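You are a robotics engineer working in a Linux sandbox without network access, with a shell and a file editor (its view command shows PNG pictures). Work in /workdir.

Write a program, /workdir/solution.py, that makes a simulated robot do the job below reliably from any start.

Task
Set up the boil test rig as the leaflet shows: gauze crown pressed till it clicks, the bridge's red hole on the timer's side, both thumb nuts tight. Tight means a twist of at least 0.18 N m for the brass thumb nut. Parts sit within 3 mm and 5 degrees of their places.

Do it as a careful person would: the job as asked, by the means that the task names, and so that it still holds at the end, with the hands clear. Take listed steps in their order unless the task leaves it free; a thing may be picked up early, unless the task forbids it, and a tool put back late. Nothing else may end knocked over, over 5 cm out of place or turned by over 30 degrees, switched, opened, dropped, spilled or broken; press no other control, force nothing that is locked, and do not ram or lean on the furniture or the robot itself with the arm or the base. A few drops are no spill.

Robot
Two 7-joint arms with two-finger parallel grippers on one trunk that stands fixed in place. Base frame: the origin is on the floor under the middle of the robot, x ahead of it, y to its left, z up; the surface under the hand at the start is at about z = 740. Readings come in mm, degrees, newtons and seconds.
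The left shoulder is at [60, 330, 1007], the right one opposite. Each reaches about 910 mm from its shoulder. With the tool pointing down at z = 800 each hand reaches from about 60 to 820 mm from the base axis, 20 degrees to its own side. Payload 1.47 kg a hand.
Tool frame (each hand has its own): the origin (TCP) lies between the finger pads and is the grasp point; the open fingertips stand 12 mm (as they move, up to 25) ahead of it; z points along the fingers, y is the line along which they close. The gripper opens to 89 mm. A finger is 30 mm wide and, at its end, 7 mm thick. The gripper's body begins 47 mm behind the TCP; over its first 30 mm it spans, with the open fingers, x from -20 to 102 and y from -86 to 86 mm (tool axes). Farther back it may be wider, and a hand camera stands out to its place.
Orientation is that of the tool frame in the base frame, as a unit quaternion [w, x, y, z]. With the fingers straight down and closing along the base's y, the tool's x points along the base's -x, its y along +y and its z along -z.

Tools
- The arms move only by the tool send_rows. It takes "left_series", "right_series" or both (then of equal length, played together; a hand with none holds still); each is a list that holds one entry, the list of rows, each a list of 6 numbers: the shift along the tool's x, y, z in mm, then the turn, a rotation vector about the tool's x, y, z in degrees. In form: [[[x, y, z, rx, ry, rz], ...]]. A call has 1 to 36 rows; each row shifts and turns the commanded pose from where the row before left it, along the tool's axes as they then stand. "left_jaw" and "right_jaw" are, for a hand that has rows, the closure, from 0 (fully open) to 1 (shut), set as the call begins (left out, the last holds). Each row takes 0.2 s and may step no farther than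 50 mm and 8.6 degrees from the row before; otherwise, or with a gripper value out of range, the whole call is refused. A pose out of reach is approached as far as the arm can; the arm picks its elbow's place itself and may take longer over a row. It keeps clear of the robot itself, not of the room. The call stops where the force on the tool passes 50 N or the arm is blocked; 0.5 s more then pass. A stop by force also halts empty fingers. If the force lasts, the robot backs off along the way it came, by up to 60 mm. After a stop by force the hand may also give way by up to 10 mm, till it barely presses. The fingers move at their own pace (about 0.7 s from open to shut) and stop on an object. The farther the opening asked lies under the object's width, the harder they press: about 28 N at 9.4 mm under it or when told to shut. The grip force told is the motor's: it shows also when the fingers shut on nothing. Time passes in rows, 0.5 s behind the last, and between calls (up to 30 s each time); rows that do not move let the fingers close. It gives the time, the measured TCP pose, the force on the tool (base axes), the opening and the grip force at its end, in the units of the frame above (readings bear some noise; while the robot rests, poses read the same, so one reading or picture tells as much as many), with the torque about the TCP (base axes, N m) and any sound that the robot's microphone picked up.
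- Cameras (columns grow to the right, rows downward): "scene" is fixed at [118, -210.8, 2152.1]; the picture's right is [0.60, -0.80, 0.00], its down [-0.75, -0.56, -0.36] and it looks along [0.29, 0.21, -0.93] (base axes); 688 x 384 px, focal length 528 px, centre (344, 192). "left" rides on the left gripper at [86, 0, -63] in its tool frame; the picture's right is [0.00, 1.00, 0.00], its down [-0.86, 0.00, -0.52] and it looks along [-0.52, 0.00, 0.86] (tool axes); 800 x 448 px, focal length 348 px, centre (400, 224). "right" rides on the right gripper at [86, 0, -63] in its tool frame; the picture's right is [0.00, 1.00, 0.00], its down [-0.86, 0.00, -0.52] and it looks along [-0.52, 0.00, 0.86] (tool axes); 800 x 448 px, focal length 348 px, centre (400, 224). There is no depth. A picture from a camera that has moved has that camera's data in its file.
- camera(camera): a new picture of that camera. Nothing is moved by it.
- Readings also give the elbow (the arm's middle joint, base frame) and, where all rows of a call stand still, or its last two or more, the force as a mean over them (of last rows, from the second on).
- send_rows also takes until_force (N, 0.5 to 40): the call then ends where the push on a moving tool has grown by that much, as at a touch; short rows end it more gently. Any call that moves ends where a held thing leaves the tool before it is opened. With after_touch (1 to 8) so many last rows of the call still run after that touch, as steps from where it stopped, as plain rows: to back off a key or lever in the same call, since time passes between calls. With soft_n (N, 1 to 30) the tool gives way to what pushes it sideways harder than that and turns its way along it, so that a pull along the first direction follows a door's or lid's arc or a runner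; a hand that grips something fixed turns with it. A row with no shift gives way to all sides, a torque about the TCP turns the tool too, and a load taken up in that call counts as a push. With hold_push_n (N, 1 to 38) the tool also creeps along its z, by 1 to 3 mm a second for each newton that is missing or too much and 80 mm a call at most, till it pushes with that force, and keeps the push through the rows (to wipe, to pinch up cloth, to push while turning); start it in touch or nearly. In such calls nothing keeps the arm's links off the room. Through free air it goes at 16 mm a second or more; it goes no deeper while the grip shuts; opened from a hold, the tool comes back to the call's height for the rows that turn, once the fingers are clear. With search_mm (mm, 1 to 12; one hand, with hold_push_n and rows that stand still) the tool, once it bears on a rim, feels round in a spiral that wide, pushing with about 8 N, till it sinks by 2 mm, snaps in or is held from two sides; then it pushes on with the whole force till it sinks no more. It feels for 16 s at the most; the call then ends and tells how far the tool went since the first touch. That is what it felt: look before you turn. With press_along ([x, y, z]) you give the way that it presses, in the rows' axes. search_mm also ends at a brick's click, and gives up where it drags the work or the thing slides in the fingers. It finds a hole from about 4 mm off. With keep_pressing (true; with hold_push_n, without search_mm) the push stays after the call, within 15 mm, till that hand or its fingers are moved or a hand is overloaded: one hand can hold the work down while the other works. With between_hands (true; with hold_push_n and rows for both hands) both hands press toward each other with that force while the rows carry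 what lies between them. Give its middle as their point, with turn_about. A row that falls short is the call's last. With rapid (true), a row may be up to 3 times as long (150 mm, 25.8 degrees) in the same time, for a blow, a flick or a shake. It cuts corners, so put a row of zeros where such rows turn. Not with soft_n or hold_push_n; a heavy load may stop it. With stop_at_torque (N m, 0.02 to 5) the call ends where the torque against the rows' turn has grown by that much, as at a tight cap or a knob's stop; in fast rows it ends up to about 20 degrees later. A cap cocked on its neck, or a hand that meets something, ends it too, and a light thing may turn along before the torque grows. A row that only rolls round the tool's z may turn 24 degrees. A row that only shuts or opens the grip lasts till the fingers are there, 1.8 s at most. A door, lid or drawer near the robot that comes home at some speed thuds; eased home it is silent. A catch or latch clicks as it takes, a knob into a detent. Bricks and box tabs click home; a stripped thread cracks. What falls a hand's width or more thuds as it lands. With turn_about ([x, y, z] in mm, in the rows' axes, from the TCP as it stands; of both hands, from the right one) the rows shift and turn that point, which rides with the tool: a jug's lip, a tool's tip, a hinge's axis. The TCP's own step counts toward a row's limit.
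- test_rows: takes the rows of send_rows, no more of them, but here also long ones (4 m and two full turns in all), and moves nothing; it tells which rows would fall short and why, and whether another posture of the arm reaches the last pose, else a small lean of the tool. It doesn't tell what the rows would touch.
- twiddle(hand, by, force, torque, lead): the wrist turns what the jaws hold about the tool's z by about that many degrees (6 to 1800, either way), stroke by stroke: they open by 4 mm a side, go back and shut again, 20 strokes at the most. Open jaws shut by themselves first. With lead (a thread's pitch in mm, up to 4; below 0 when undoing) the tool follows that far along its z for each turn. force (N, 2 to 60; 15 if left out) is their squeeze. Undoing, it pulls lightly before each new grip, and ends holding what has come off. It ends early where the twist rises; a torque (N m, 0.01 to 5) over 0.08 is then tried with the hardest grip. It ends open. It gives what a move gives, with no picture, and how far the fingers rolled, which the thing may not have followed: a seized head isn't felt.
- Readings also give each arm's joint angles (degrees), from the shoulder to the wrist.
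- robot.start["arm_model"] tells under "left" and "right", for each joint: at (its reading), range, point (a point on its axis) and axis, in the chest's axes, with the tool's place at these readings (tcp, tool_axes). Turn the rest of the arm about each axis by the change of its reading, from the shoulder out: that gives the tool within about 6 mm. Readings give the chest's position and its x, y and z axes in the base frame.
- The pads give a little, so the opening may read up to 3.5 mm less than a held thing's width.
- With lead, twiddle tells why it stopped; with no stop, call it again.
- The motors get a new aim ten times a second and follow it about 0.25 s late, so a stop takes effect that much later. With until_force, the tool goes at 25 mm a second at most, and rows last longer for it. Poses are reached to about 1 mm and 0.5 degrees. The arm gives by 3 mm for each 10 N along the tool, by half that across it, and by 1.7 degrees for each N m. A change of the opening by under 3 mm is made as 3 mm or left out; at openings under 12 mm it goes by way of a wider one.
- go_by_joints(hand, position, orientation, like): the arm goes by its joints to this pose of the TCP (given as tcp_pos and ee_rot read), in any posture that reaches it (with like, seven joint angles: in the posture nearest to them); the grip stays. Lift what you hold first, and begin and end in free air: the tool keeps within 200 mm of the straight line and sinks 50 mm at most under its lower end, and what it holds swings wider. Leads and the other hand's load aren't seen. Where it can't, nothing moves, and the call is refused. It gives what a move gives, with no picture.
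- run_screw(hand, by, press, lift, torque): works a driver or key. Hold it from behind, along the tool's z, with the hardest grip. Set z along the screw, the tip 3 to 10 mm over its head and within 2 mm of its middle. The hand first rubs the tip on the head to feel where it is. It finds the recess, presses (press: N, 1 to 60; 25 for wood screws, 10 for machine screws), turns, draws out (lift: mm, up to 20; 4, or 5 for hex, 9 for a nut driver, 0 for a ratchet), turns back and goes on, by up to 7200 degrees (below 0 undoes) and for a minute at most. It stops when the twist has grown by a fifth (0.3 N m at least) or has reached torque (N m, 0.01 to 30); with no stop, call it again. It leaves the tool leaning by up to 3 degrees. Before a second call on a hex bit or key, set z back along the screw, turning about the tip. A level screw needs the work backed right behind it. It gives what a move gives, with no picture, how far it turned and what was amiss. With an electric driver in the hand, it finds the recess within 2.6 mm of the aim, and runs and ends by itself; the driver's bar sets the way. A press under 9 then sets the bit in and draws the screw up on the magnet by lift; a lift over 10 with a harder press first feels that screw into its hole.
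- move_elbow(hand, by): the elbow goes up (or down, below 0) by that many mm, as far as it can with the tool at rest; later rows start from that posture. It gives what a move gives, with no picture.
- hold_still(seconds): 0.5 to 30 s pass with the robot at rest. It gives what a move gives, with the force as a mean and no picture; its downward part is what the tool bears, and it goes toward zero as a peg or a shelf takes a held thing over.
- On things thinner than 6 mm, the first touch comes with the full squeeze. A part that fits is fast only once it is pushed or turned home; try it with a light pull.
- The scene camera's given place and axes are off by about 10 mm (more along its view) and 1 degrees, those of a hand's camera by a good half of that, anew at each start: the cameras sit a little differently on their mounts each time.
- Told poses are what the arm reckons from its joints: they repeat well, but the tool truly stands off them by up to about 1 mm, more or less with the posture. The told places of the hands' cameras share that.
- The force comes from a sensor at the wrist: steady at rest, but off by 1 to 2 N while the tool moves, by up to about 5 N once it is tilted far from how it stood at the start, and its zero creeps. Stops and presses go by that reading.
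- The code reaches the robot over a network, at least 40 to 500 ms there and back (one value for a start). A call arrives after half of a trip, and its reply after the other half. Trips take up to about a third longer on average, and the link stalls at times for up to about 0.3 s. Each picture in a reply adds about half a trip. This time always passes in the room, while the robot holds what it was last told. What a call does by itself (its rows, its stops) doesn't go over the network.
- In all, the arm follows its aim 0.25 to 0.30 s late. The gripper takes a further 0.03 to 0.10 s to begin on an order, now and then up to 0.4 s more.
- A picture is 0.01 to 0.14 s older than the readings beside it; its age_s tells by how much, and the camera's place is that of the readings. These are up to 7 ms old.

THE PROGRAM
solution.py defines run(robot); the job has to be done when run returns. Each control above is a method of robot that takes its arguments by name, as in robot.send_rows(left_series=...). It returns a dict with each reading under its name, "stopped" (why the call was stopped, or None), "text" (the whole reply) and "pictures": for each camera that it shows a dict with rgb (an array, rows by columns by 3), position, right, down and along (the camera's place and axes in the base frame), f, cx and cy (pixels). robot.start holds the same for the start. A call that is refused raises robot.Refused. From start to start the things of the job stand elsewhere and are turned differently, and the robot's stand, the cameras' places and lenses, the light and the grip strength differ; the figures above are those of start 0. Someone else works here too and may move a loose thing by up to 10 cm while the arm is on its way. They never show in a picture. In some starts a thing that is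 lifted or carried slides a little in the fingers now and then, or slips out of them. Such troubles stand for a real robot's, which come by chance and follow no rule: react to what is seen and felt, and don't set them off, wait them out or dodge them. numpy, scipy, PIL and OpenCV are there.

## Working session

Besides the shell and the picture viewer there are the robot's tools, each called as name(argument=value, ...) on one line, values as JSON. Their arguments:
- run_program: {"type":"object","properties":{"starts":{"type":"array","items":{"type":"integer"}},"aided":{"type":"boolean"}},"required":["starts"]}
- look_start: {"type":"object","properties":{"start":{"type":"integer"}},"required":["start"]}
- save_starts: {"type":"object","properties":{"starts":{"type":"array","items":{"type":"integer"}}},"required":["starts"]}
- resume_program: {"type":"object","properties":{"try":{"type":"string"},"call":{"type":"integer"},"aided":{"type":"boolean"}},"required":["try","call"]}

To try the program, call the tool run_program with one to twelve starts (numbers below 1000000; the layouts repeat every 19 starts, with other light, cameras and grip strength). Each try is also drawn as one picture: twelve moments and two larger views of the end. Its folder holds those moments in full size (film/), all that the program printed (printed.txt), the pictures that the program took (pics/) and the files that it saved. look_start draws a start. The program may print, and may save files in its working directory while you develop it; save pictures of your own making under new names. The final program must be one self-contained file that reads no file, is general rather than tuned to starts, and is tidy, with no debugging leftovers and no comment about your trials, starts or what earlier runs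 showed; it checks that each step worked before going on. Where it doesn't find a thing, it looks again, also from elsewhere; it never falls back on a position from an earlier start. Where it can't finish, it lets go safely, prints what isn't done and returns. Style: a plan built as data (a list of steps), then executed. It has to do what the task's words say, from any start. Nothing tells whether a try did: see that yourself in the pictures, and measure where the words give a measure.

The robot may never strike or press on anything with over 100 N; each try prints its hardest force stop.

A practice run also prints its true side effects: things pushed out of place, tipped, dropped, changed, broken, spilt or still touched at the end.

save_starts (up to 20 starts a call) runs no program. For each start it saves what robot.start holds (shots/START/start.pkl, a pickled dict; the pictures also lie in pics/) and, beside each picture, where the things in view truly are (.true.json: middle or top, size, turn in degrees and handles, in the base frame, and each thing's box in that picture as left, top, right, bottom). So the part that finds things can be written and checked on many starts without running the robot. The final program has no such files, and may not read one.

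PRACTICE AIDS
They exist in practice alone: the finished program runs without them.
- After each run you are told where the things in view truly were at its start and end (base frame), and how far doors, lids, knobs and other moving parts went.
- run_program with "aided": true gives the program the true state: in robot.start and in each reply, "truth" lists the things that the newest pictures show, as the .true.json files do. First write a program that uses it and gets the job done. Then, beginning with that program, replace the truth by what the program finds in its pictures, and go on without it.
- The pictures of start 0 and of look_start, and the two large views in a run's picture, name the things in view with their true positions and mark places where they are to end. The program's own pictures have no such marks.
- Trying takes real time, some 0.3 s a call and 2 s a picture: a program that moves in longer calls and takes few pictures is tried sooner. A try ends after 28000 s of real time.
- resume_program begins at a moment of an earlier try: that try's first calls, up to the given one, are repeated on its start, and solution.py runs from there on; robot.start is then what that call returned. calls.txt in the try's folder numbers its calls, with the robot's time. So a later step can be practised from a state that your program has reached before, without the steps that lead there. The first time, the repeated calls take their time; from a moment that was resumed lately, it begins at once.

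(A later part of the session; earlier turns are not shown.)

```bash
cd /workdir; awk '/CHECKPOINT 7/,0' runs/024_start7/log.txt | cut -c1-220 | head -30; echo; awk '/CHECKPOINT 9/,/CHECKPOINT 11/' runs/024_start4/log.txt | grep -v 'examine\|seat_of' | cut -c1-150 | head -120
```

```text
 256 CHECKPOINT 7
 256 > do 'far windscreen' [566s/783s]
 262 < examine ([-2.4 -246. -10. 0. -0. 34. ] 0.47) 0.36/729 0.50 0.35 0.53 0.53 0.53 0.36
 262 < locate True <screen [29.6 -224.4 33.3] t0>err[-0.5 0.1 0.1] t0/0
 262 > take Move(right screen c2.9 w3 p0 lean0/0 seat) [583s/797s]
 264 support 0.56/197 [-1.9 -246.3 -10. ]
 265 . r until_force=5 p [57. -242.4 87.2] F [0.4 -0.2 -0.2] w 16.4 0.1
 266 . r right_jaw=1.0 p [57. -242.5 87.3] F [0.7 -0.2 0. ] w 3.6 25.4
 267 < inspect [50.6 -29.5 97.3 88.7 -156.6 -0.1] err[0.4 -0.6 0.1] t0/0 0.62/174 0.62 0.63 0.62 0.61 0.20 0.54
 268 . r until_force=12 p [57.2 -242.7 117.9] F [0.5 -0.3 -0.5] w 3.6 25.4
 269 < inspect [50.6 -29.5 97.3 88.7 -156.6 -0.1] err[-0.4 -0.9 -0.4] t0/0 0.73/174 0.74 0.74 0.74 0.74 0.70 0.64
 269 > insert Move(right screen c2.9 w3 p0 lean0/0 seat) 'far windscreen' [597s/809s]
 270 . r p [56.6 -242.5 257.6] F [0.9 0.1 -0.5] w 0.0 21.3 stopped in row 6 (right hand): the held thing left the tool; the commanded pose is now the measured one
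 270 SWING FAILED goal [50.8 -29.3 205.7 90. -155.9 -0. ] at [56.6 -242.5 257.6 131.4 -123. 0. ] J [10. 29.2 -9.6 69.2 4.7 82. 87.1] want [22.5 40.2 0. 59.7 0. 80.1 142.4] time: 599.7 | left_tcp_pos: [301.0, 540.8, 1050.
 270 PRINT far windscreen in the groove: stopped in row 6 (right hand): the held thing left the tool; the commanded pose is now the measured one
 276 < examine ([30. -241.9 -13.9 -68.5 -67.3 -68.4] 0.13) 0.09/618 0.11 0.09 0.12 0.12 0.05 0.12
 290 < examine ([98.9 -232.2 38.6 -1.1 90.4 12.1] 0.56) 0.60/775 0.44 0.63 0.45 0.63 0.63 0.62
 290 < locate True <screen [140.9 -221.2 0.2] t90>err[0.3 -0.8 1. ] t90/90
 290 PRINT far windscreen in the groove: no hand can get at the screen
 292 . r go_by_joints p [70.5 -162.1 239.6] F [0.9 -0.1 0. ] w 88.8 0.1
 299 < examine ([98.9 -232.1 38.5 -1.2 90.4 12.3] 0.53) 0.56/771 0.38 0.59 0.41 0.59 0.59 0.58
 299 < locate True <screen [140.9 -221. 0.1] t90>err[0.3 -0.6 0.9] t90/90
 299 PRINT far windscreen in the groove: no hand can get at the screen
 299 > review [679s/886s]
 325 . r right_jaw=0.0 p [94.6 -301. 102.7] F [0.5 -0.5 -0.1] w 88.8 0.1
 328 . r go_by_joints p [133.5 -208.9 239.8] F [0.9 -0.2 0.3] w 88.8 0.0
 330 < examine ([99.1 -232. 38.2 -1.1 90.5 12.2] 0.55) 0.59/756 0.39 0.62 0.42 0.62 0.62 0.41
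 330 < locate True <screen [141.1 -220.9 -0.2] t90>err[0.5 -0.5 0.6] t90/90
 330 PRINT far windscreen in the groove: no hand can get at the screen
 337 < examine ([99.1 -231.8 38.1 -1.2 90.4 12.3] 0.56) 0.59/773 0.41 0.62 0.41 0.62 0.62 0.56

 293 CHECKPOINT 9
 293 > do 'left post in i' [766s/917s]
 300 . r go_by_joints p [-29.1 -345.5 239.7] F [-0.7 -0.1 0.1] w 88.8 0.0
 302 < locate True <post [-85.4 -324.8 69.5] t0>err[0.3 0.8 -0.2] t0/0
 302 > take Move(right post c0.4 w14 p-8 lean8/8 seat) [792s/933s]
 304 support 0.51/107 [-85.6 -325.5 -10. ]
 305 . r until_force=5 p [-85.6 -326.2 120.1] F [-0.7 -0.1 0.3] w 26.4 0.1
 306 . r right_jaw=0.96 p [-85.6 -326.4 120.4] F [-0.3 -0.2 0.4] w 13.9 27.6
 307 < inspect [0.3 -0.2 131.1 -179.4 0.2 -13.1] err[0.2 -1.6 -0.9] t1/0 0.52/71 0.58 0.58 0.38 0.50 0.37 0.53
 308 . r until_force=12 p [-85.8 -326.7 166. ] F [-0.6 -0.4 -0.8] w 13.9 27.7
 309 < inspect [0.3 -0.2 131.1 -179.4 0.2 -13.1] err[-0. -1.9 -1.3] t1/0 0.64/82 0.66 0.68 0.45 0.27 0.23 0.56
 309 > insert Move(right post c0.4 w14 p-8 lean8/8 seat) 'left post in i' [808s/946s]
 311 < inspect [0.3 -0.2 131.4 -179.3 0.1 -14.7] err[-3.3 -0.2 -0.9] t1/0 0.55/82 0.63 0.62 0.48 0.56 0.61 0.34
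 312 . r until_force=3.0 p [0.6 95.2 158.2] F [-0.2 0.1 0. ] w 13.9 27.7 stopped in row 9 TOUCH
 312 < lower 26.80 
 314 < inspect [0.3 -0.2 131.4 -179.3 0.1 -14.7] err[-2.7 0.7 -1.1] t0/2 0.63/80 0.65 0.66 0.55 0.43 0.63 0.60
 315 . r until_force=3.0 p [0.5 94.5 158.1] F [-0.4 -0.1 0.3] w 13.9 27.7 stopped in row 8 TOUCH
 315 < lower 26.70 
 317 < inspect [0.3 -0.2 131.4 -179.3 0.1 -14.7] err[-3. 0.9 -1.2] t0/2 0.63/80 0.64 0.64 0.30 0.62 0.60 0.45
 318 . r until_force=3.0 p [-0.8 94.7 157.9] F [-0.2 -0.1 0.3] w 13.9 27.6 stopped in row 8 TOUCH
 318 < lower 26.50 
 320 < inspect [0.3 -0.2 131.4 -179.3 0.1 -14.7] err[-2.9 0.4 -1.4] t0/2 0.63/80 0.64 0.65 0.52 0.65 0.60 0.36
 321 . r until_force=3.0 p [2.2 95. 158.4] F [-0.3 -0.2 0.8] w 13.9 27.2 stopped in row 8 TOUCH
 321 < lower 27.00 
 323 < inspect [0.3 -0.2 131.4 -179.3 0.1 -14.7] err[-3.5 0.4 -1.3] t1/1 0.63/80 0.65 0.68 0.59 0.29 0.64 0.26
 324 . r until_force=3.0 p [0.1 93.4 158.2] F [-0.3 -0.1 0.3] w 13.9 27.9 stopped in row 8 TOUCH
 324 < lower 26.80 
 326 < inspect [0.3 -0.2 131.4 -179.3 0.1 -14.7] err[-2.7 0.9 -2. ] t0/2 0.61/80 0.61 0.62 0.62 0.60 0.56 0.52
 327 . r until_force=3.0 p [-0.1 96.8 158.1] F [-0.2 -0.1 0.7] w 13.9 27.5 stopped in row 8 TOUCH
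 327 < lower 26.70 
 329 < inspect [0.3 -0.2 131.4 -179.3 0.1 -14.7] err[-3. 0.3 -1.5] t0/1 0.61/80 0.63 0.63 0.59 0.56 0.35 0.59
 330 . r until_force=3.0 p [-3.8 95.1 155.6] F [-1.4 -0.2 -0.2] w 13.9 27.1 stopped in row 9 TOUCH
 330 < lower 24.20 
 332 < inspect [0.3 -0.2 131.4 -179.3 0.1 -14.7] err[-3.4 0.4 -1.3] t0/2 0.62/80 0.63 0.64 0.64 0.47 0.49 0.54
 333 . r until_force=3.0 p [4. 95.4 158.3] F [-0.6 -0.2 0.6] w 13.9 27.2 stopped in row 8 TOUCH
 333 < lower 26.90 
 334 PRINT left post in its socket: the post does not go into its seat
 334 > lay right [0.2 -209.7 121.4 -122.5 -122.3 -10. ] 13.90 [854s/994s]
 336 . r until_force=3.0 p [0. -210.1 120.5] F [-0.8 -0.4 0. ] w 13.9 27.6 stopped in row 14 TOUCH
 336 < lower 5.10 
 337 . r right_jaw=0.7 p [0.1 -210. 120.4] F [-0.8 -0.3 0.4] w 27.1 0.0
 344 < locate True <post [0.8 -204.6 69.5] t0>err[0.3 1.2 -0.2] t0/0
 344 > take Move(right post c0.4 w14 p-8 lean8/8 seat) [882s/1018s]
 346 support 0.51/118 [0.6 -206.2 -10. ]
 347 . r until_force=5 p [0.4 -207.2 119.7] F [-0.5 -0.1 0.1] w 26.9 0.0
 348 . r right_jaw=0.96 p [0.2 -207.4 119.6] F [-0.5 -0.4 0. ] w 13.9 26.9
 349 < inspect [0. -1.3 131.6 123.3 -123.4 8.2] err[-0.2 -2.4 -2.3] t1/0 0.66/79 0.75 0.75 0.41 0.39 0.59 0.57
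 350 . r until_force=12 p [0.6 -207.1 165.6] F [-0.7 -0.2 -0.3] w 13.9 26.8
 351 < inspect [0. -1.3 131.6 123.3 -123.4 8.2] err[0.2 -2.1 -2.3] t1/0 0.72/86 0.75 0.75 0.58 0.75 0.66 0.72
 351 > insert Move(right post c0.4 w14 p-8 lean8/8 seat) 'left post in i' [900s/1032s]
 353 < inspect [0. -1.3 131.6 123.3 -123.4 8.2] err[-2. -0.1 -1.7] t0/0 0.58/86 0.63 0.64 0.63 0.64 0.62 0.56
 354 . r until_force=3.0 p [0.9 95.4 154.7] F [-0.9 -0.4 -0.4] w 13.9 26.3 stopped in row 9 TOUCH
 354 < lower 23.03 
 356 < inspect [-0. -2.2 133. 123.5 -123.5 8. ] err[-3.5 0.4 -3.7] t0/1 0.59/86 0.65 0.65 0.66 0.66 0.63 0.59
 357 . r until_force=3.0 p [1.7 95.7 155. ] F [-1.2 -0.1 -0.2] w 13.9 27.3 stopped in row 10 TOUCH
 357 < lower 21.95 
 359 < inspect [-0. -2.2 133. 123.5 -123.5 8. ] err[-3.1 0.9 -4. ] t0/1 0.64/89 0.65 0.65 0.61 0.65 0.55 0.54
 360 . r until_force=3.0 p [0.4 95.2 130.5] F [-1.4 -0.1 1.3] w 13.9 27.0
 360 < lower -2.55 
 361 . r right_jaw=0.7 p [0.4 95.2 130.5] F [-0.7 -0.5 0.3] w 27.1 0.2
 366 < check <post [1. 94.7 79.5] t0> off 1.0 2.6 err[1. 0.5 -0.2] t0/0 0.59/301 0.31 0.18 0.11 0.09 0.09 0.12
 366 PRINT Done: left post in its socket
 366 CHECKPOINT 10
 366 > do 'right post in ' [934s/1063s]
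 368 . r go_by_joints p [-78.2 -267.4 239.4] F [-0.8 -0.4 0. ] w 88.8 0.0
 374 < locate True <post [-85. -254.8 69.5] t0>err[0.5 0.9 -0.2] t0/0
 374 > take Move(right post c0.1 w14 p-0 lean0/0 seat) [954s/1077s]
 376 support 0.48/137 [-85.7 -255. -10. ]
 377 . r until_force=5 p [-85.6 -254.7 120. ] F [-0.6 -0.2 0.4] w 26.9 0.0
 378 . r right_jaw=0.96 p [-85.6 -254.8 120.3] F [-0.7 -0.3 0.5] w 13.9 26.7
 379 < inspect [-1.4 0.1 131. -0.2 -178.6 -0.1] err[-2.6 0.6 -0.8] t1/0 0.54/88 0.60 0.47 0.37 0.51 0.39 0.22
 380 . r until_force=12 p [-85.7 -254.8 165.2] F [-0.8 -0.2 -0.6] w 13.9 27.2
 381 < inspect [-1.4 0.1 131. -0.2 -178.6 -0.1] err[-2.6 -0.4 -0.9] t1/0 0.65/100 0.69 0.67 0.48 0.50 0.29 0.30
 381 > insert Move(right post c0.1 w14 p-0 lean0/0 seat) 'right post in ' [968s/1091s]
 383 < inspect [-1.4 0.1 131. -0.2 -178.6 -0.1] err[-2.6 1.2 -0.7] t2/0 0.68/100 0.70 0.71 0.50 0.52 0.50 0.64
 384 . r until_force=3.0 p [1.7 -94.7 158.2] F [-0.6 -0.2 0.4] w 13.9 26.8 stopped in row 8 TOUCH
 384 < lower 27.21 
 386 < inspect [-1.4 0.1 131. -0.2 -178.6 -0.1] err[-3. 0.5 -1.2] t0/1 0.66/100 0.69 0.69 0.42 0.46 0.67 0.54
 387 . r until_force=3.0 p [2.1 -95.2 158.2] F [-0.8 -0.3 0.7] w 13.9 27.4 stopped in row 8 TOUCH
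 387 < lower 27.21 
 389 < inspect [-1.4 0.1 131. -0.2 -178.6 -0.1] err[-2.6 1.3 -0.9] t0/1 0.66/100 0.70 0.70 0.51 0.60 0.30 0.69
 390 . r until_force=3.0 p [0.5 -95.3 158.1] F [-1. -0.4 0.7] w 13.9 27.1 stopped in row 7 TOUCH
 390 < lower 27.11 
 392 < inspect [-1.2 0.2 131.1 -0.1 -178.1 0.1] err[-3.4 0.7 -1.1] t0/2 0.63/100 0.70 0.70 0.44 0.54 0.68 0.52
 393 . r until_force=3.0 p [3.5 -94.8 158.1] F [-0.7 -0.4 0.5] w 13.9 27.1 stopped in row 8 TOUCH
 393 < lower 27.00 
 395 < inspect [-1.2 0.2 131.1 -0.1 -178.1 0.1] err[-2.9 1.1 -0.9] t0/1 0.68/98 0.68 0.69 0.72 0.48 0.54 0.53
 396 . r until_force=3.0 p [1.7 -96.6 158.4] F [-0.6 -0.2 0.4] w 13.9 26.7 stopped in row 8 TOUCH
 396 < lower 27.30 
 398 < inspect [-1.2 0.2 131.1 -0.1 -178.1 0.1] err[-3.6 0.5 -1.5] t0/2 0.68/98 0.69 0.67 0.69 0.66 0.63 0.43
 399 . r until_force=3.0 p [1.6 -93.6 158.2] F [-0.8 0.1 0.7] w 13.9 27.6 stopped in row 8 TOUCH
 399 < lower 27.10 
 401 < inspect [-1.2 0.2 131.1 -0.1 -178.1 0.1] err[-2.8 -0.1 -1. ] t0/2 0.68/98 0.68 0.66 0.70 0.63 0.74 0.70
 402 . r until_force=3.0 p [-2.6 -94.6 156.6] F [-1.5 -0.4 -0.2] w 13.9 26.7 stopped in row 8 TOUCH
 402 < lower 25.50 
 404 < inspect [-1.2 0.2 131.1 -0.1 -178.1 0.1] err[-3.2 0.6 -1.4] t0/2 0.69/98 0.69 0.70 0.56 0.68 0.67 0.44
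 405 . r until_force=3.0 p [5.8 -94.9 158.3] F [-0.6 -0.4 0.8] w 13.9 26.6 stopped in row 9 TOUCH
 405 < lower 27.20 
 406 PRINT right post in its socket: the post does not go into its seat
 406 > lay right [0.2 -208.8 121.1 -126.4 -126.2 -2. ] 13.90 [1009s/1138s]
 408 . r until_force=3.0 p [1.3 -208.4 120.4] F [-0.4 0. 0.6] w 13.9 26.9 stopped in row 14 TOUCH
 408 < lower 5.30 
 409 . r right_jaw=0.7 p [0.4 -208.4 120.2] F [-0.6 -0.2 0.5] w 27.1 0.1
 416 < locate True <post [1.4 -204.8 69.5] t0>err[0.8 -0. -0.2] t0/0
 416 > take Move(right post c0.1 w14 p-0 lean0/0 seat) [1034s/1160s]
 418 support 0.53/150 [0.5 -204.7 -10. ]
 419 . r until_force=5 p [0.4 -205.3 119.4] F [-0.7 -0.2 0.3] w 26.9 0.1
 420 . r right_jaw=0.96 p [0.4 -205.2 119.8] F [-0.6 -0.2 0.6] w 13.9 26.8
 421 < inspect [2.6 -0. 132.2 180. -0. -0.8] err[-2.2 0.8 -2.7] t1/0 0.68/99 0.74 0.75 0.33 0.58 0.60 0.76
 422 . r until_force=12 p [0.4 -205.2 164.9] F [-0.5 -0.3 -0.7] w 13.9 26.7
 423 < inspect [2.6 -0. 132.2 180. -0. -0.8] err[-2.2 0.8 -2.6] t1/0 0.75/107 0.78 0.77 0.48 0.68 0.52 0.71
 423 > insert Move(right post c0.1 w14 p-0 lean0/0 seat) 'right post in ' [1049s/1173s]
 425 < inspect [2.6 -0. 132.2 180. -0. -0.8] err[-3.2 1. -2.6] t1/0 0.65/107 0.69 0.69 0.56 0.53 0.47 0.47
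 426 . r until_force=3.0 p [2.9 -95.4 158.1] F [-0.5 -0.5 0.4] w 13.9 26.9 stopped in row 8 TOUCH
 426 < lower 25.83 
 428 < inspect [2.6 -0. 132.2 180. -0. -0.8] err[-3.1 -0.2 -3. ] t0/1 0.65/107 0.68 0.69 0.58 0.51 0.52 0.50
 429 . r until_force=3.0 p [2.5 -95.2 157.6] F [-0.8 -0.3 -0.2] w 13.9 27.6 stopped in row 8 TOUCH
 429 < lower 25.33 
 431 < inspect [2.6 -0. 132.2 180. -0. -0.8] err[-2.3 0.4 -2.7] t0/1 0.65/107 0.70 0.70 0.63 0.58 0.51 0.43
 432 . r until_force=3.0 p [1.1 -95.1 130. ] F [0.3 -0.9 0.8] w 13.9 27.7 stopped in row 16 TOUCH
```

```bash
cd /workdir; wc -l src/*; cat src/40_arm.py; cat src/45_grips.py
```

```text
  129 src/10_geometry.py
  144 src/20_shapes.py
  163 src/25_models.py
  189 src/30_vision.py
  153 src/35_search.py
  154 src/40_arm.py
  132 src/45_grips.py
  248 src/50_bench.py
  388 src/60_job.py
   18 src/90_run.py
 1718 total


# ---------------------------------------------------------------- arms

DOWN = np.diag([-1.0, 1.0, -1.0])    # fingers straight down, the camera on the robot's side
OPEN, LENS, GAZE = 88.9, np.array([86.0, 0, -63]), unit(np.array([-.52, 0, .86]))
APPROACH = 40.0                      # how far the hand comes and leaves along its fingers
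PLATE_HEIGHT = 762.0                 # a first guess, till a hand has touched the plate
JOINT_LIMITS = np.array([(-80, -80, -30, 37, -110, 12, -168), (85, 100, 30, 160, 110, 160, 168)], float)


class Trouble(Exception):
    """A step did not go as planned; it is tried again from what is then seen."""


def facing(yaw, pitch=0.0):
    return spin(Z, yaw) @ spin(Y, -np.asarray(pitch, float)) @ DOWN


def line(A, B, gap):
    """Poses from A to B, without A, no farther apart than a row may step."""
    distance, turn = apart(A, B)
    count = int(max(distance / gap, turn / 7.5)) + 1
    return [blend(A, B, (k + 1) / count) for k in range(count)]


class Arm:
    """One arm with its hand and camera. Poses are given in the rig's frame."""

    def __init__(self, robot, hand):
        self.robot, self.hand, self.side = robot, hand, 1 if hand == "left" else -1
        self.reply, self.rig = robot.start, shift(PLATE_HEIGHT * Z)
        self.camera = Camera(robot.start["pictures"][hand], self.rig @ self.tool)
        self.load = self.hold = None    # the thing in the hand, and its pose in the tool frame
        model = robot.start["arm_model"][hand]
        chest = pose(np.transpose(robot.start["chest axes"]), robot.start["chest position"])
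        self.zero, self.pivots = np.array(model["at"]), carry(chest, model["point"])
        self.axes = unit(np.array(model["axis"]) @ chest[:3, :3].T)
        self.tip = chest @ pose(Rotation.from_matrix(np.transpose(model["tool_axes"])).as_matrix(), model["tcp"])

    def reading(self, name):
        return np.array(self.reply[f"{self.hand}_{name}"])

    @property
    def tool(self):
        R = Rotation.from_quat(np.roll(self.reading("ee_rot"), -1)).as_matrix()
        return inverse(self.rig) @ pose(R, self.reading("tcp_pos"))

    @property
    def width(self):
        return float(self.reading("grip_width"))

    @property
    def gripping(self):
        return self.reading("grasp_force") > .5 and self.width > 1.5

    @property
    def twisted(self):
        """Whether the upper arm has rolled away from the posture with the elbow up."""
        return abs(self.reading("joint angles")[2]) > JOINT_LIMITS[1, 2]

    @property
    def overstretched(self):
        """Whether the elbow has gone through straight, from where rows do not bring it back."""
        return self.reading("joint angles")[3] < 24

    def forward(self, joints):
        """Tool poses for rows of joint angles, with a point on each joint's axis and its direction."""
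        T, pivots, axes = np.tile(inverse(self.rig), (len(joints), 1, 1)), [], []
        for pivot, axis, angles in zip(self.pivots, self.axes, (joints - self.zero).T):
            pivots.append(T[:, :3, :3] @ pivot + T[:, :3, 3])
            axes.append(T[:, :3, :3] @ axis)
            T = T @ swing(spin(axis, angles), pivot)
        return T @ self.tip, np.stack(pivots, 1), np.stack(axes, 1)

    def solve(self, goals, rounds=14):
        """Joint angles with the elbow up that come closest to the goals, and how far they fall short."""
        reach, turn = (self.rig @ goals)[:, :2, 3] - self.pivots[0, :2], -(self.rig @ goals)[:, :2, 0]
        bearing, yaw = (self.side * np.degrees(np.arctan2(v[:, 1], v[:, 0])) for v in (reach, turn))
        joints = np.tile([0.0, 25, 0, 95, 0, 70, 0], (len(goals), 1))
        joints[:, 0], joints[:, 6] = -bearing, (yaw - bearing) % 360 - 180
        for _ in range(rounds):
            T, pivots, axes = self.forward(joints)
            twist = Rotation.from_matrix(goals[:, :3, :3] @ T[:, :3, :3].swapaxes(1, 2)).as_rotvec()
            error = np.c_[goals[:, :3, 3] - T[:, :3, 3], 200 * twist]
            J = np.dstack([np.cross(axes, T[:, None, :3, 3] - pivots), 200 * axes])
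            J[:, 2] = 0
            J[:, 3] *= (joints[:, 3:4] > JOINT_LIMITS[0, 3]) | ((J[:, 3] * error).sum(1, keepdims=True) > 0)
            step = np.degrees(np.linalg.solve(J @ J.swapaxes(1, 2) + 60 * np.eye(7), J @ error[..., None])[..., 0])
            joints += step / np.maximum(1, np.abs(step).max(1, keepdims=True) / 35)
            joints[:, 6] = (joints[:, 6] + 180) % 360 - 180
            joints[:, :6] = np.clip(joints[:, :6], *JOINT_LIMITS[:, :6])
        return joints, np.linalg.norm(error, axis=1)

    def nearest(self, goal, limit=300):
        """The goal, drawn towards the shoulder as far as needed for the arm to reach it."""
        inward = unit((carry(inverse(self.rig), self.pivots[1]) - goal[:3, 3]) * (1, 1, 0))
        goals = shift(np.multiply.outer(np.linspace(0, limit, 51), inward)) @ goal
        return goals[np.argmax(self.solve(goals, 20)[1] < .5)]

    def strain(self, goals):
        """A cost of each goal that grows towards the joints' limits and the other arm; infinite out of reach."""
        if not len(goals):
            return np.zeros(0)
        joints, short = self.solve(goals)
        room = np.minimum(joints - JOINT_LIMITS[0], JOINT_LIMITS[1] - joints)
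        across = np.maximum(-self.side * (self.rig @ goals)[:, 1, 3], 0)
        costs = 3 * np.exp(-np.abs(room[:, 3:]) / 10).sum(1) + (across / 140) ** 2
        return np.where((short < .5) & (room[:, 6] > 0) & (across < 280), costs, np.inf)

    def send(self, poses, width=None, **options):
        """Sends the tool through poses that are a row apart, keeping them in reach. Tells why it stopped, if it did."""
        if width is not None:
            options[f"{self.hand}_jaw"] = float(np.clip(1 - width / OPEN, 0, 1))
        poses = [self.nearest(T, 30) if short > .5 else T for T, short in zip(poses, self.solve(np.array(poses), 20)[1])]
        for first in range(0, len(poses), 36):
            chain = np.array([self.tool, *poses[first:first + 36]])
            steps = inverse(chain[:-1]) @ chain[1:]
            rows = np.c_[steps[:, :3, 3], turn_of(steps[:, :3, :3])].round(3)
            self.reply = self.robot.send_rows(**{f"{self.hand}_series": [rows.tolist()]}, **options)
            if self.reply["stopped"]:
                break
        return self.reply["stopped"]

    def move(self, goal, gap=25, **options):
        return self.send(line(self.tool, goal, gap), **options)

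    def grip(self, width):
        """Sets the fingers, and waits till they are there or have shut on something."""
        self.send([self.tool], width)
        for _ in range(2):
            if self.width < width - 2.5 or (self.width > width + 2.5 and not self.gripping):
                self.send([self.tool] * 2)

    def weigh(self):
        """The force that pulls the tool down at rest."""
        self.reply = self.robot.hold_still(seconds=1.5)
        return -self.reading("contact_force")[2]

    def fold(self, goal):
        """Goes by the joints into the posture with the elbow up, from whichever the arm is in."""
        T = self.rig @ goal
        self.reply = self.robot.go_by_joints(
            hand=self.hand, position=T[:3, 3].tolist(), like=self.solve(goal[None], 40)[0][0].tolist(),
            orientation=np.roll(Rotation.from_matrix(T[:3, :3]).as_quat(), 1).tolist())

    def view(self):
        picture = self.robot.camera(camera=self.hand)["pictures"][self.hand]
        return View(picture, self.camera, self.tool, self.width)

    def reframe(self, T, views):
        """Takes a pose as the rig's frame from now on; gives the views in it."""
        self.rig = self.rig @ T
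        return [view.within(T) for view in views]


# ---------------------------------------------------------------- grips

SPREADS = (13, 10, 8, 6)    # how much wider than a thing the fingers may open round it


@dataclass
class Grips:
    """Ways to hold a thing: tool poses in its frame, its width there, and costs for any use and for seating it."""
    poses: np.ndarray
    widths: np.ndarray
    costs: np.ndarray
    snags: np.ndarray


SLIGHT = (0, 4, -4, 8, -8, 14, -14, 22, -22, 32, -32, 45, -45)
ALL_ROUND = (*SLIGHT, 180, *(sign * pitch for pitch in range(60, 180, 15) for sign in (1, -1)))


def pinches(width, band, depths, places=((0, 0, 0),), pitches=ALL_ROUND, slides=(0,), snag=lambda pitch: 0):
    """Grips on a band of heights, at places (x, y, yaw); the fingertips reach so deep into the band."""
    rows = []
    for (x, y, yaw), pitch, depth, slide in product(places, pitches, depths, slides):
        R = facing(yaw, pitch)
        z = band[1] - depth / 2 if abs(pitch) <= 90 else band[0] + depth / 2
        tcp = (x, y, z) + R @ (slide, 0, max(depth / 2, 6 * abs(R[2, 0])) - finger_reach(width))
        if not slide or abs(R[2, 0]) > .3:
            rows.append((pose(R, tcp), width, .5 * depths.index(depth) + abs(slide) / 12, snag(pitch)))
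    return rows


def round_about(yaws, radius=0.0):
    """Places round an axis, where the fingers close along the radius; the camera on either side."""
    return [(*(radius * spin(Z, yaw)[:2, 0]), yaw + turn) for yaw in yaws for turn in (90, -90)]


def thermometer_grips(length):
    """Across the dial, best so that the camera sees the tip; only for shifting it, by the stem or the dial's faces."""
    rows = pinches(34, (length - 11, length), (10,), slides=(0, 8, -8), snag=lambda pitch: 9 * (-70 < pitch < -15))
    rows += [(T, width, 1.5, np.inf) for back in (34, 50) for T, width, *_ in
             pinches(3.4, (length - back - 5, length - back + 5), (10,), pitches=(90, -90))]
    for side, slide in product((1, -1), (0, 7, -7)):
        R = np.c_[side * Y, side * Z, X]
        rows.append((pose(R, (-7.5 - finger_reach(11), slide, length - 5.5)), 11, 1 + abs(slide) / 12, np.inf))
    return rows


def grips_on(name, rows):
    """A grip is better near the thing's middle, and for seating when that lies beyond the fingers in the picture."""
    poses, widths, costs, snags = (np.array(column, float) for column in zip(*rows))
    middles = middles_of(SHAPES[name], inverse(poses))
    pads = (poses @ shift(20 * Z))[:, :3, 3]
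    levers = np.linalg.norm((pads - SHAPES[name].middle)[:, :2], axis=1)
    return Grips(poses, widths, costs + levers / 40, snags + np.maximum(middles[:, 0] - 10, 0) / 20)


GRIPS = {name: grips_on(name, rows) for name, rows in {
    "pad": pinches(57.8, (0, 12), (6.5, 5), slides=(0, 10, -10)),
    "cup": pinches(52.4, (3, 16.3), (10, 8.5), slides=(0, 10, -10)),
    "wick": pinches(43, (0, 22), (9.4, 7.9), slides=(0, 8, -8)),
    "crown": pinches(52.6, (0, 16), (11, 8), slides=(0, 10, -10)),
    "stand": pinches(73, (0, 63), (28, 17), round_about(range(0, 91, 15))),
    "pot": pinches(62.6, (0, 58.4), (20, 13), round_about(range(45, 136, 15))),
    "lid": pinches(17, (9, 24.2), (12, 9), pitches=SLIGHT),
    "screen": pinches(3, (0, 84), (16, 11, 8), round_about(range(-70, 71, 20), 58.7)),
    "post": pinches(13.8, (0, 140), (34, 22)),
    "bridge": pinches(29.8, (0, 9.8), (7.5, 6), list(product((0,), (22, -22, 40, -40, 58, -58), (90, -90))), SLIGHT),
    "nut": pinches(29.6, (5.9, 15), (9, 7), pitches=(2, -2, 6, -6, *ALL_ROUND), snag=lambda pitch: (pitch / 6) ** 2),
    "blue": thermometer_grips(94),
    "red": thermometer_grips(116),
    "timer": pinches(29.6, (0, 18), (11, 8), round_about([0]), slides=(0, 9, -9))
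             + pinches(43.6, (0, 18), (11, 8), round_about([90]), slides=(0, 9, -9)),
}.items()}


def clearance(tools, boxes, points, far):
    """How far the boxes of a hand keep from the points (up to far), and from the ground, at each tool pose."""
    corners = np.array([list(product(*box.T)) for box in boxes]).reshape(-1, 3)
    world = corners @ tools[:, :3, :3].swapaxes(1, 2) + tools[:, None, :3, 3]
    points = points[((points > world.min((0, 1)) - far) & (points < world.max((0, 1)) + far)).all(1)]
    origin, cell = corners.min(0) - far - 16, 8.0
    near = np.zeros(((corners.max(0) + far + 24 - origin) // cell).astype(int), bool)
    for lo, hi in ((boxes + [[-far], [far]] - origin) // cell).astype(int):
        near[lo[0]:hi[0] + 1, lo[1]:hi[1] + 1, lo[2]:hi[2] + 1] = True
    back, gaps = inverse(tools @ shift(origin)).astype(np.float32), np.full(len(tools), far)
    points, boxes = points.T.astype(np.float32), (boxes - origin).astype(np.float32)
    for part in np.array_split(np.arange(len(tools)), len(tools) * points.shape[1] // 100000 + 1):
        local = back[part, :3, :3] @ points + back[part, :3, 3:]
        cells = (np.clip(local[:, k] / cell, 0, size - 1).astype(np.int32) for k, size in enumerate(near.shape))
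        owner, index = np.nonzero(near[tuple(cells)])
        np.minimum.at(gaps, part[owner], outside_boxes(local[owner, :, index], boxes).min(0))
    return gaps, (world[..., 2] - ground(world)).min(1)


def approaching(width):
    """The room that the hand takes when it comes along its fingers."""
    return gripper_boxes(min(width, OPEN)) - [APPROACH * Z, 0 * Z]


def opening(tool, width, obstacles):
    """The opening round a thing that leaves the most room both inside and outside the fingers."""
    def margin(spread):
        return min(spread / 2, clearance(tool[None], approaching(width + spread), obstacles, 8.0)[0][0] + spread / 100)
    return min(width + max(SPREADS, key=margin), OPEN)


def turns_of(name):
    """Turns about its z that leave a thing as it is."""
    return pose(spin(Z, np.arange(0, 360, RESTS[name][1] or 15)))


def handling(arm, name, T, grips, obstacles, rise):
    """What each grip costs on a thing at T that has to rise or sink there, and the best tool pose for it."""
    tools = T @ turns_of(name) @ grips.poses[:, None]
    lean = angle(tools[..., :3, 2], -Z)
    costs = np.where(lean < 66, (lean / 30) ** 2, np.inf)
    for lift in (0, rise):
        alive = np.isfinite(costs)
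        costs[alive] += arm.strain(shift(lift * Z) @ tools[alive]) / 2
    own = carry(T, SHAPES[name].skin[::len(SHAPES[name].skin) // 500 + 1])
    for width in np.unique(grips.widths):
        shut, opened = gripper_boxes(width), approaching(width + min(SPREADS))
        tests = ((opened, obstacles, 0), (shut[2:], own, 0), (opened, own, 0), (shut, obstacles, 0),
                 (shut, obstacles, min(rise, 40) / 2), (shut, obstacles, min(rise, 40)))
        for boxes, points, lift in tests:
            alive = np.isfinite(costs) & (grips.widths == width)[:, None]
            if alive.any():
                gap, height = clearance(shift(lift * Z) @ tools[alive], boxes, points, 8.0)
                tight = (points is obstacles) * ((1 - gap / 8) ** 2 + np.exp(-height / 2))
                costs[alive] += np.where(np.minimum(gap, height) > .8, tight, np.inf)
    return costs.min(1), tools[np.arange(len(tools)), costs.argmin(1)]
```

```bash
cd /workdir; cat src/50_bench.py
```

```text
# ---------------------------------------------------------------- the bench: what lies where, and ways over it

LOOSE = ("bridge", "post", "post", "timer", "nut", "nut", "cup", "wick", "crown", "lid", "pad", "blue", "red",
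         "pot", "stand", "screen", "screen")
THERMOMETERS = ("blue", "red")
AREA, WIDE_AREA = ((-300, -470), (180, 470)), ((-400, -580), (240, 580))
SURE = .32                     # the belief from which a thing counts as found
ROOMY = 20.0                   # the room that a hand and its load need for an unguarded move
TALLEST, ALOFT = 105.0, 240.0  # heights of the tool that clear a thing which may lie anywhere, and the whole rig
# For the left hand; the right one mirrors them. Lookouts: place in the base frame, yaw, pitch.
LOOKOUTS = (((400, 230, 1080), 20, -8), ((480, 80, 1080), 0, -8), ((480, 330, 1080), 0, 0))
PARKING = ((300, 540, 1050), 70, 0)
# Views of the board: point looked at, yaw, pitch.
OVERVIEWS = (((-170, 330), 30, -20), ((20, 300), 30, -10), ((-10, 280), 100, -15), ((-180, 200), 180, -20),
             ((-20, 230), 265, -15))


@dataclass(eq=False)
class Thing:
    name: str
    pose: np.ndarray
    loose: bool = True       # it has yet to go into the rig
    clicked: bool = False    # it has snapped on
    lost: bool = False       # its pose is only a guess

    @property
    def shape(self):
        return SHAPES[self.name]

    @property
    def middle(self):
        return middles_of(self.shape, self.pose)


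def aimed(point, distance, R):
    """Tool poses from which the camera looks at a point."""
    return pose(R, point - R @ (LENS + distance * GAZE))


class Bench:
    """The robot's knowledge of the things, with the ways to look at them and to move among them."""

    def __init__(self, robot):
        self.arms = [Arm(robot, "right"), Arm(robot, "left")]
        self.things = []

    def scene(self, *but):
        return [(thing.shape, thing.pose) for thing in self.things if thing not in but]

    def obstacles(self, *but):
        points = np.vstack([np.zeros((0, 3))] + [carry(T, shape.skin) for shape, T in self.scene(*but)])
        points = points[points[:, 2] > ground(points) + .1]
        return thinned(points[np.argsort(-points[:, 2])], 3.5)

    def room(self, arm, tools, *widths):
        """How far the load, and the hand at some openings, keep from everything else at each tool pose."""
        points, gaps = thinned(self.obstacles(arm.load), 8), [np.full(len(tools), 30.0)]
        for width in widths:
            gaps += clearance(tools, gripper_boxes(width), points, 30.0)
        if arm.load:
            held, shape = tools @ arm.hold, arm.load.shape
            skin = thinned(np.vstack([shape.hull, shape.skin]), 8) @ held[:, :3, :3].swapaxes(1, 2) + held[:, None, :3, 3]
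            beside = cKDTree(points).query(skin, distance_upper_bound=30)[0]
            gaps.append(np.minimum(beside, skin[..., 2] - ground(skin)).min(1))
        if any(thing.lost for thing in self.things):
            gaps.append(tools[:, 2, 3] - TALLEST)
        return np.min(gaps, 0)

    def station(self, arm, place, yaw, pitch):
        return inverse(arm.rig) @ pose(facing(arm.side * yaw, pitch), np.multiply(place, (1, arm.side, 1)))

    def park(self, arm):
        goal = self.station(arm, *PARKING)
        if apart(arm.tool, goal)[0] > 10:
            self.swing_to(arm, goal)

    def travel(self, arm, goal, width=None):
        """Takes a hand to a pose, with the other one out of its way."""
        self.park(self.arms[arm is self.arms[0]])
        self.swing_to(arm, goal, width)

    def way_over(self, arm, goal, widths, lowest):
        """Rows by evenly turning joints from above the tool to above a goal, no higher than needed."""
        start, ways = arm.tool, []
        for height in np.arange(max(min(start[2, 3], goal[2, 3]), lowest), max(start[2, 3], goal[2, 3], 360) + 1, 20):
            ends = np.array([arm.nearest(shift(max(height - T[2, 3], 0) * Z) @ T) for T in (start, goal)])
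            joints, short = arm.solve(ends, 30)
            if short.max() < 2:
                ways.append((self.room(arm, arm.forward(np.linspace(*joints, 40))[0], *widths).min(), joints))
                if ways[-1][0] > ROOMY:
                    break
        if not ways:
            raise Trouble(f"the {arm.hand} arm does not reach that far")
        joints = max(ways, key=lambda way: way[0])[1]
        dense = arm.forward(np.linspace(*joints, 11))[0]
        rows = int(10 * (np.array([apart(*pair) for pair in zip(dense, dense[1:])]) / (42, 7)).max()) + 2
        return list(arm.forward(np.linspace(*joints, rows))[0])

    def swing_to(self, arm, goal, width=None):
        """Up, over and down. An empty arm that has twisted is set right on the way."""
        if arm.overstretched:
            arm.fold(arm.nearest(arm.tool))
        refold = arm.twisted and not arm.load
        widths = [arm.width] if width is None else np.linspace(arm.width, width, 3)
        over = self.way_over(arm, goal, widths, ALOFT if refold else BENCH_Z)
        up = line(arm.tool, over[0], 30) + over[:1] if apart(arm.tool, over[0])[0] > 3 else []
        down = over[-1:] + line(over[-1], goal, 30) if apart(over[-1], goal)[0] > 3 else [goal]
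        stopped = arm.send(up + over[1:] + down * (not refold), width)
        if refold and not stopped:
            arm.fold(over[-1])
            stopped = arm.send(down)
        if not stopped and max(apart(arm.tool, goal)) > 6:
            stopped = arm.move(goal, 10, until_force=8)
        if stopped or max(apart(arm.tool, goal)) > 6:
            raise Trouble(stopped or f"the {arm.hand} hand did not get where it was sent")

    def glance(self, arm, tool):
        """A view from a pose, or from as near to it as the arm reaches."""
        self.travel(arm, arm.nearest(tool), OPEN)
        return arm.view()

    def find_plate(self, arm):
        """Moves an arm's idea of the rig's frame to where its camera sees the plate."""
        spots = spots_in((450, -250, 0), (850, 250, 1), 10) * (1, 1, 0) + PLATE_HEIGHT * Z
        poses = pose(spin(Z, np.arange(-24, 25, 6))[:, None], spots).reshape(-1, 4, 4)
        for lookout in LOOKOUTS:
            view = self.glance(arm, self.station(arm, *lookout))
            T, belief = Search("plate", [view]).best([inverse(arm.rig) @ poses], False)
            if belief > .25:
                return arm.reframe(pose(spin(Z, turn_of(T[:3, :3])[2]), T[:3, 3] * (1, 1, 0)), [view])
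        raise Trouble("the base plate is not to be seen")

    def calibrate(self, arm):
        """Learns the camera's mount and the plate's pose from views all round it and one light touch."""
        plate, views = SHAPES["plate"], self.find_plate(arm)
        board = spots_in((*BOARD[0], BOARD_Z - 1), (*BOARD[1], BOARD_Z + 1))
        board = board[views[0].sees(board, ()) & (ground(board) == BOARD_Z)]
        arm.camera.wood = np.median(sample(views[0].rgb, views[0].project(board)[0]), 0)
        views += [self.glance(arm, pose(facing(arm.side * yaw), 190 * Z)) for yaw in (0, 85, 170, 255)]
        sightings = [Search("plate", [view]).near(np.eye(4), False)[0] for view in views]
        views = arm.reframe(calibrate(views, sightings), views)
        views += [self.glance(arm, pose(facing(arm.side * yaw), 85 * Z)) for yaw in (255, 170, 0, 85)]
        over = pose(facing(arm.side * 90), (FRAME_AT[0], -arm.side * FRAME_AT[1], 45))
        self.travel(arm, shift(45 * Z) @ over, 0)
        arm.move(over)
        if not arm.move(shift(-35 * Z) @ over, 3, until_force=3):
            raise Trouble("the plate is not where it was seen")
        height = carry(arm.tool, [(x, 0, finger_reach(0)) for x in (-11, 11)])[:, 2].min()
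        arm.move(shift(45 * Z) @ over)
        for reaches, face in (((8, 5, 3, 2), height), ((3, 2, 1.5), 0)):
            sightings = [fit(plate, np.eye(4), [view], (), reaches, (4, .6)) for view in views]
            views = arm.reframe(calibrate(views, sightings, face), views)
        if support(plate, np.eye(4), views)[0] < .3:
            raise Trouble("the camera does not show the plate clearly")
        return views[:5]

    def overview(self, arm):
        return [self.glance(arm, aimed((x, arm.side * y, BOARD_Z), 350, facing(arm.side * yaw, pitch)))
                for (x, y), yaw, pitch in OVERVIEWS]

    def unfold(self):
        for arm in self.arms:
            arm.fold(self.station(arm, *LOOKOUTS[0]))

    def survey(self):
        """Finds the rig, the leaflet and all the parts."""
        high, views, self.things = [], [], []
        for arm in self.arms:
            high += self.calibrate(arm)
            views += self.overview(arm)
        self.things = [Thing("plate", np.eye(4), False), Thing("board", np.eye(4), False)]
        feet = spots_in((100, -120, BENCH_Z - 1), (260, 120, BENCH_Z + 1))
        cards = pose(spin(Z, np.arange(-30, 31, 2))[:, None] @ spin(Y, 30), feet).reshape(-1, 4, 4)
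        self.things.append(Thing("leaflet", Search("leaflet", high, self.scene()).best([cards], False)[0], False))
        for name in LOOSE:
            tilts = RESTS[name][0] if name in (*THERMOMETERS, "screen") else (0,)
            T, belief = Search(name, views, self.scene()).best(guesses(name, spots_in(*AREA), tilts))
            self.things.append(Thing(name, T, lost=belief < SURE))
        for thing in self.things:
            if thing.lost:
                self.locate(thing)
        return True

    def review(self):
        """Looks over the whole board again, and for each loose thing that is not where it was."""
        views = [view for arm in self.arms for view in self.overview(arm)]
        for thing in self.things:
            if thing.loose and Search(thing.name, views, self.scene(thing)).near(thing.pose)[1] < SURE:
                self.locate(thing)

    def look_round(self, arm, thing, count, distances=(150, 200, 260)):
        """Views of a thing from different sides, where little hides it; the hand stays higher than it."""
        R = facing(*np.array(list(product(range(0, 360, 20), (-20, -5, 12, 28)))).T)
        tools = np.vstack([aimed(thing.middle, distance + thing.shape.radius, R) for distance in distances])
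        costs = arm.strain(tools) / 2 + np.repeat(distances, len(R)) / 110
        points = carry(thing.pose, thing.shape.hull[:24])
        usable = np.isfinite(costs) & (tools[:, 2, 3] > points[:, 2].max() + 30)
        if not usable.any():
            return []
        tools, costs = tools[usable], costs[usable] + np.where(self.room(arm, tools[usable], OPEN) > ROOMY + 2, 0, np.inf)
        eyes = tools[:, :3, :3] @ LENS + tools[:, :3, 3]
        costs -= 3 * unit(eyes - thing.middle) @ thing.pose[:3, :3] @ thing.shape.front
        near = [(shape, inverse(T)) for shape, T in self.scene(thing)
                if np.linalg.norm(middles_of(shape, T) - thing.middle) < shape.radius + 120]
        for k in np.flatnonzero(np.isfinite(costs)):
            costs[k] += 4 * np.any([shape.hides(carry(back, points), carry(back, eyes[k])) for shape, back in near], 0).mean()
        views = []
        while len(views) < count and np.isfinite(costs).any():
            k = np.argmin(costs + angle(tools[:, :3, 0], arm.tool[:3, 0]) / 200)
            views.append(self.glance(arm, tools[k]))
            costs += 4 * np.exp(-(angle(eyes - thing.middle, eyes[k] - thing.middle) / 30) ** 2)
        return views

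    def arm_for(self, thing):
        return self.arms[int(thing.middle[1] + self.arms[0].rig[1, 3] > 0)]

    def examine(self, thing, views):
        """The best pose close to where a thing is thought to be, and the belief in it."""
        if not views:
            return thing.pose, 0
        search, middle = Search(thing.name, views, self.scene(thing)), thing.middle[:2]
        resting = guesses(thing.name, spots_in(middle - 20, middle + 20, 5), RESTS[thing.name][0])
        found = search.near(thing.pose), search.best(resting, gap=5)
        T, belief = search.choose(*(T for T, belief in found if belief > max(found[0][1], found[1][1]) - .09))
        in_rig = ground(middles_of(thing.shape, T)) == 0
        return T, max(belief, in_rig * (support(thing.shape, T, views, search.scene)[0] - .12))

    def locate(self, thing):
        """Takes a close look at a loose thing; if it is gone, looks around there and then all over."""
        home, views, spots = thing.middle[:2], [], spots_in(*WIDE_AREA)
        for reach in (0, 150, 250, 1000, 1000):
            if reach == 150:
                views += self.look_round(self.arm_for(thing), thing, 3, (290, 340))
            elif reach == 250:
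                views += [view for arm in self.arms for view in self.overview(arm)]
            if reach:
                around = spots[np.linalg.norm(spots - home, axis=1) < reach]
                thing.pose = Search(thing.name, views, self.scene(thing)).best(guesses(thing.name, around, RESTS[thing.name][0]))[0]
            close = self.look_round(self.arm_for(thing), thing, 3)
            T, belief = self.examine(thing, close)
            thing.lost = belief < SURE
            if not thing.lost:
                thing.pose = T
                return True
            views += close
        return False
```

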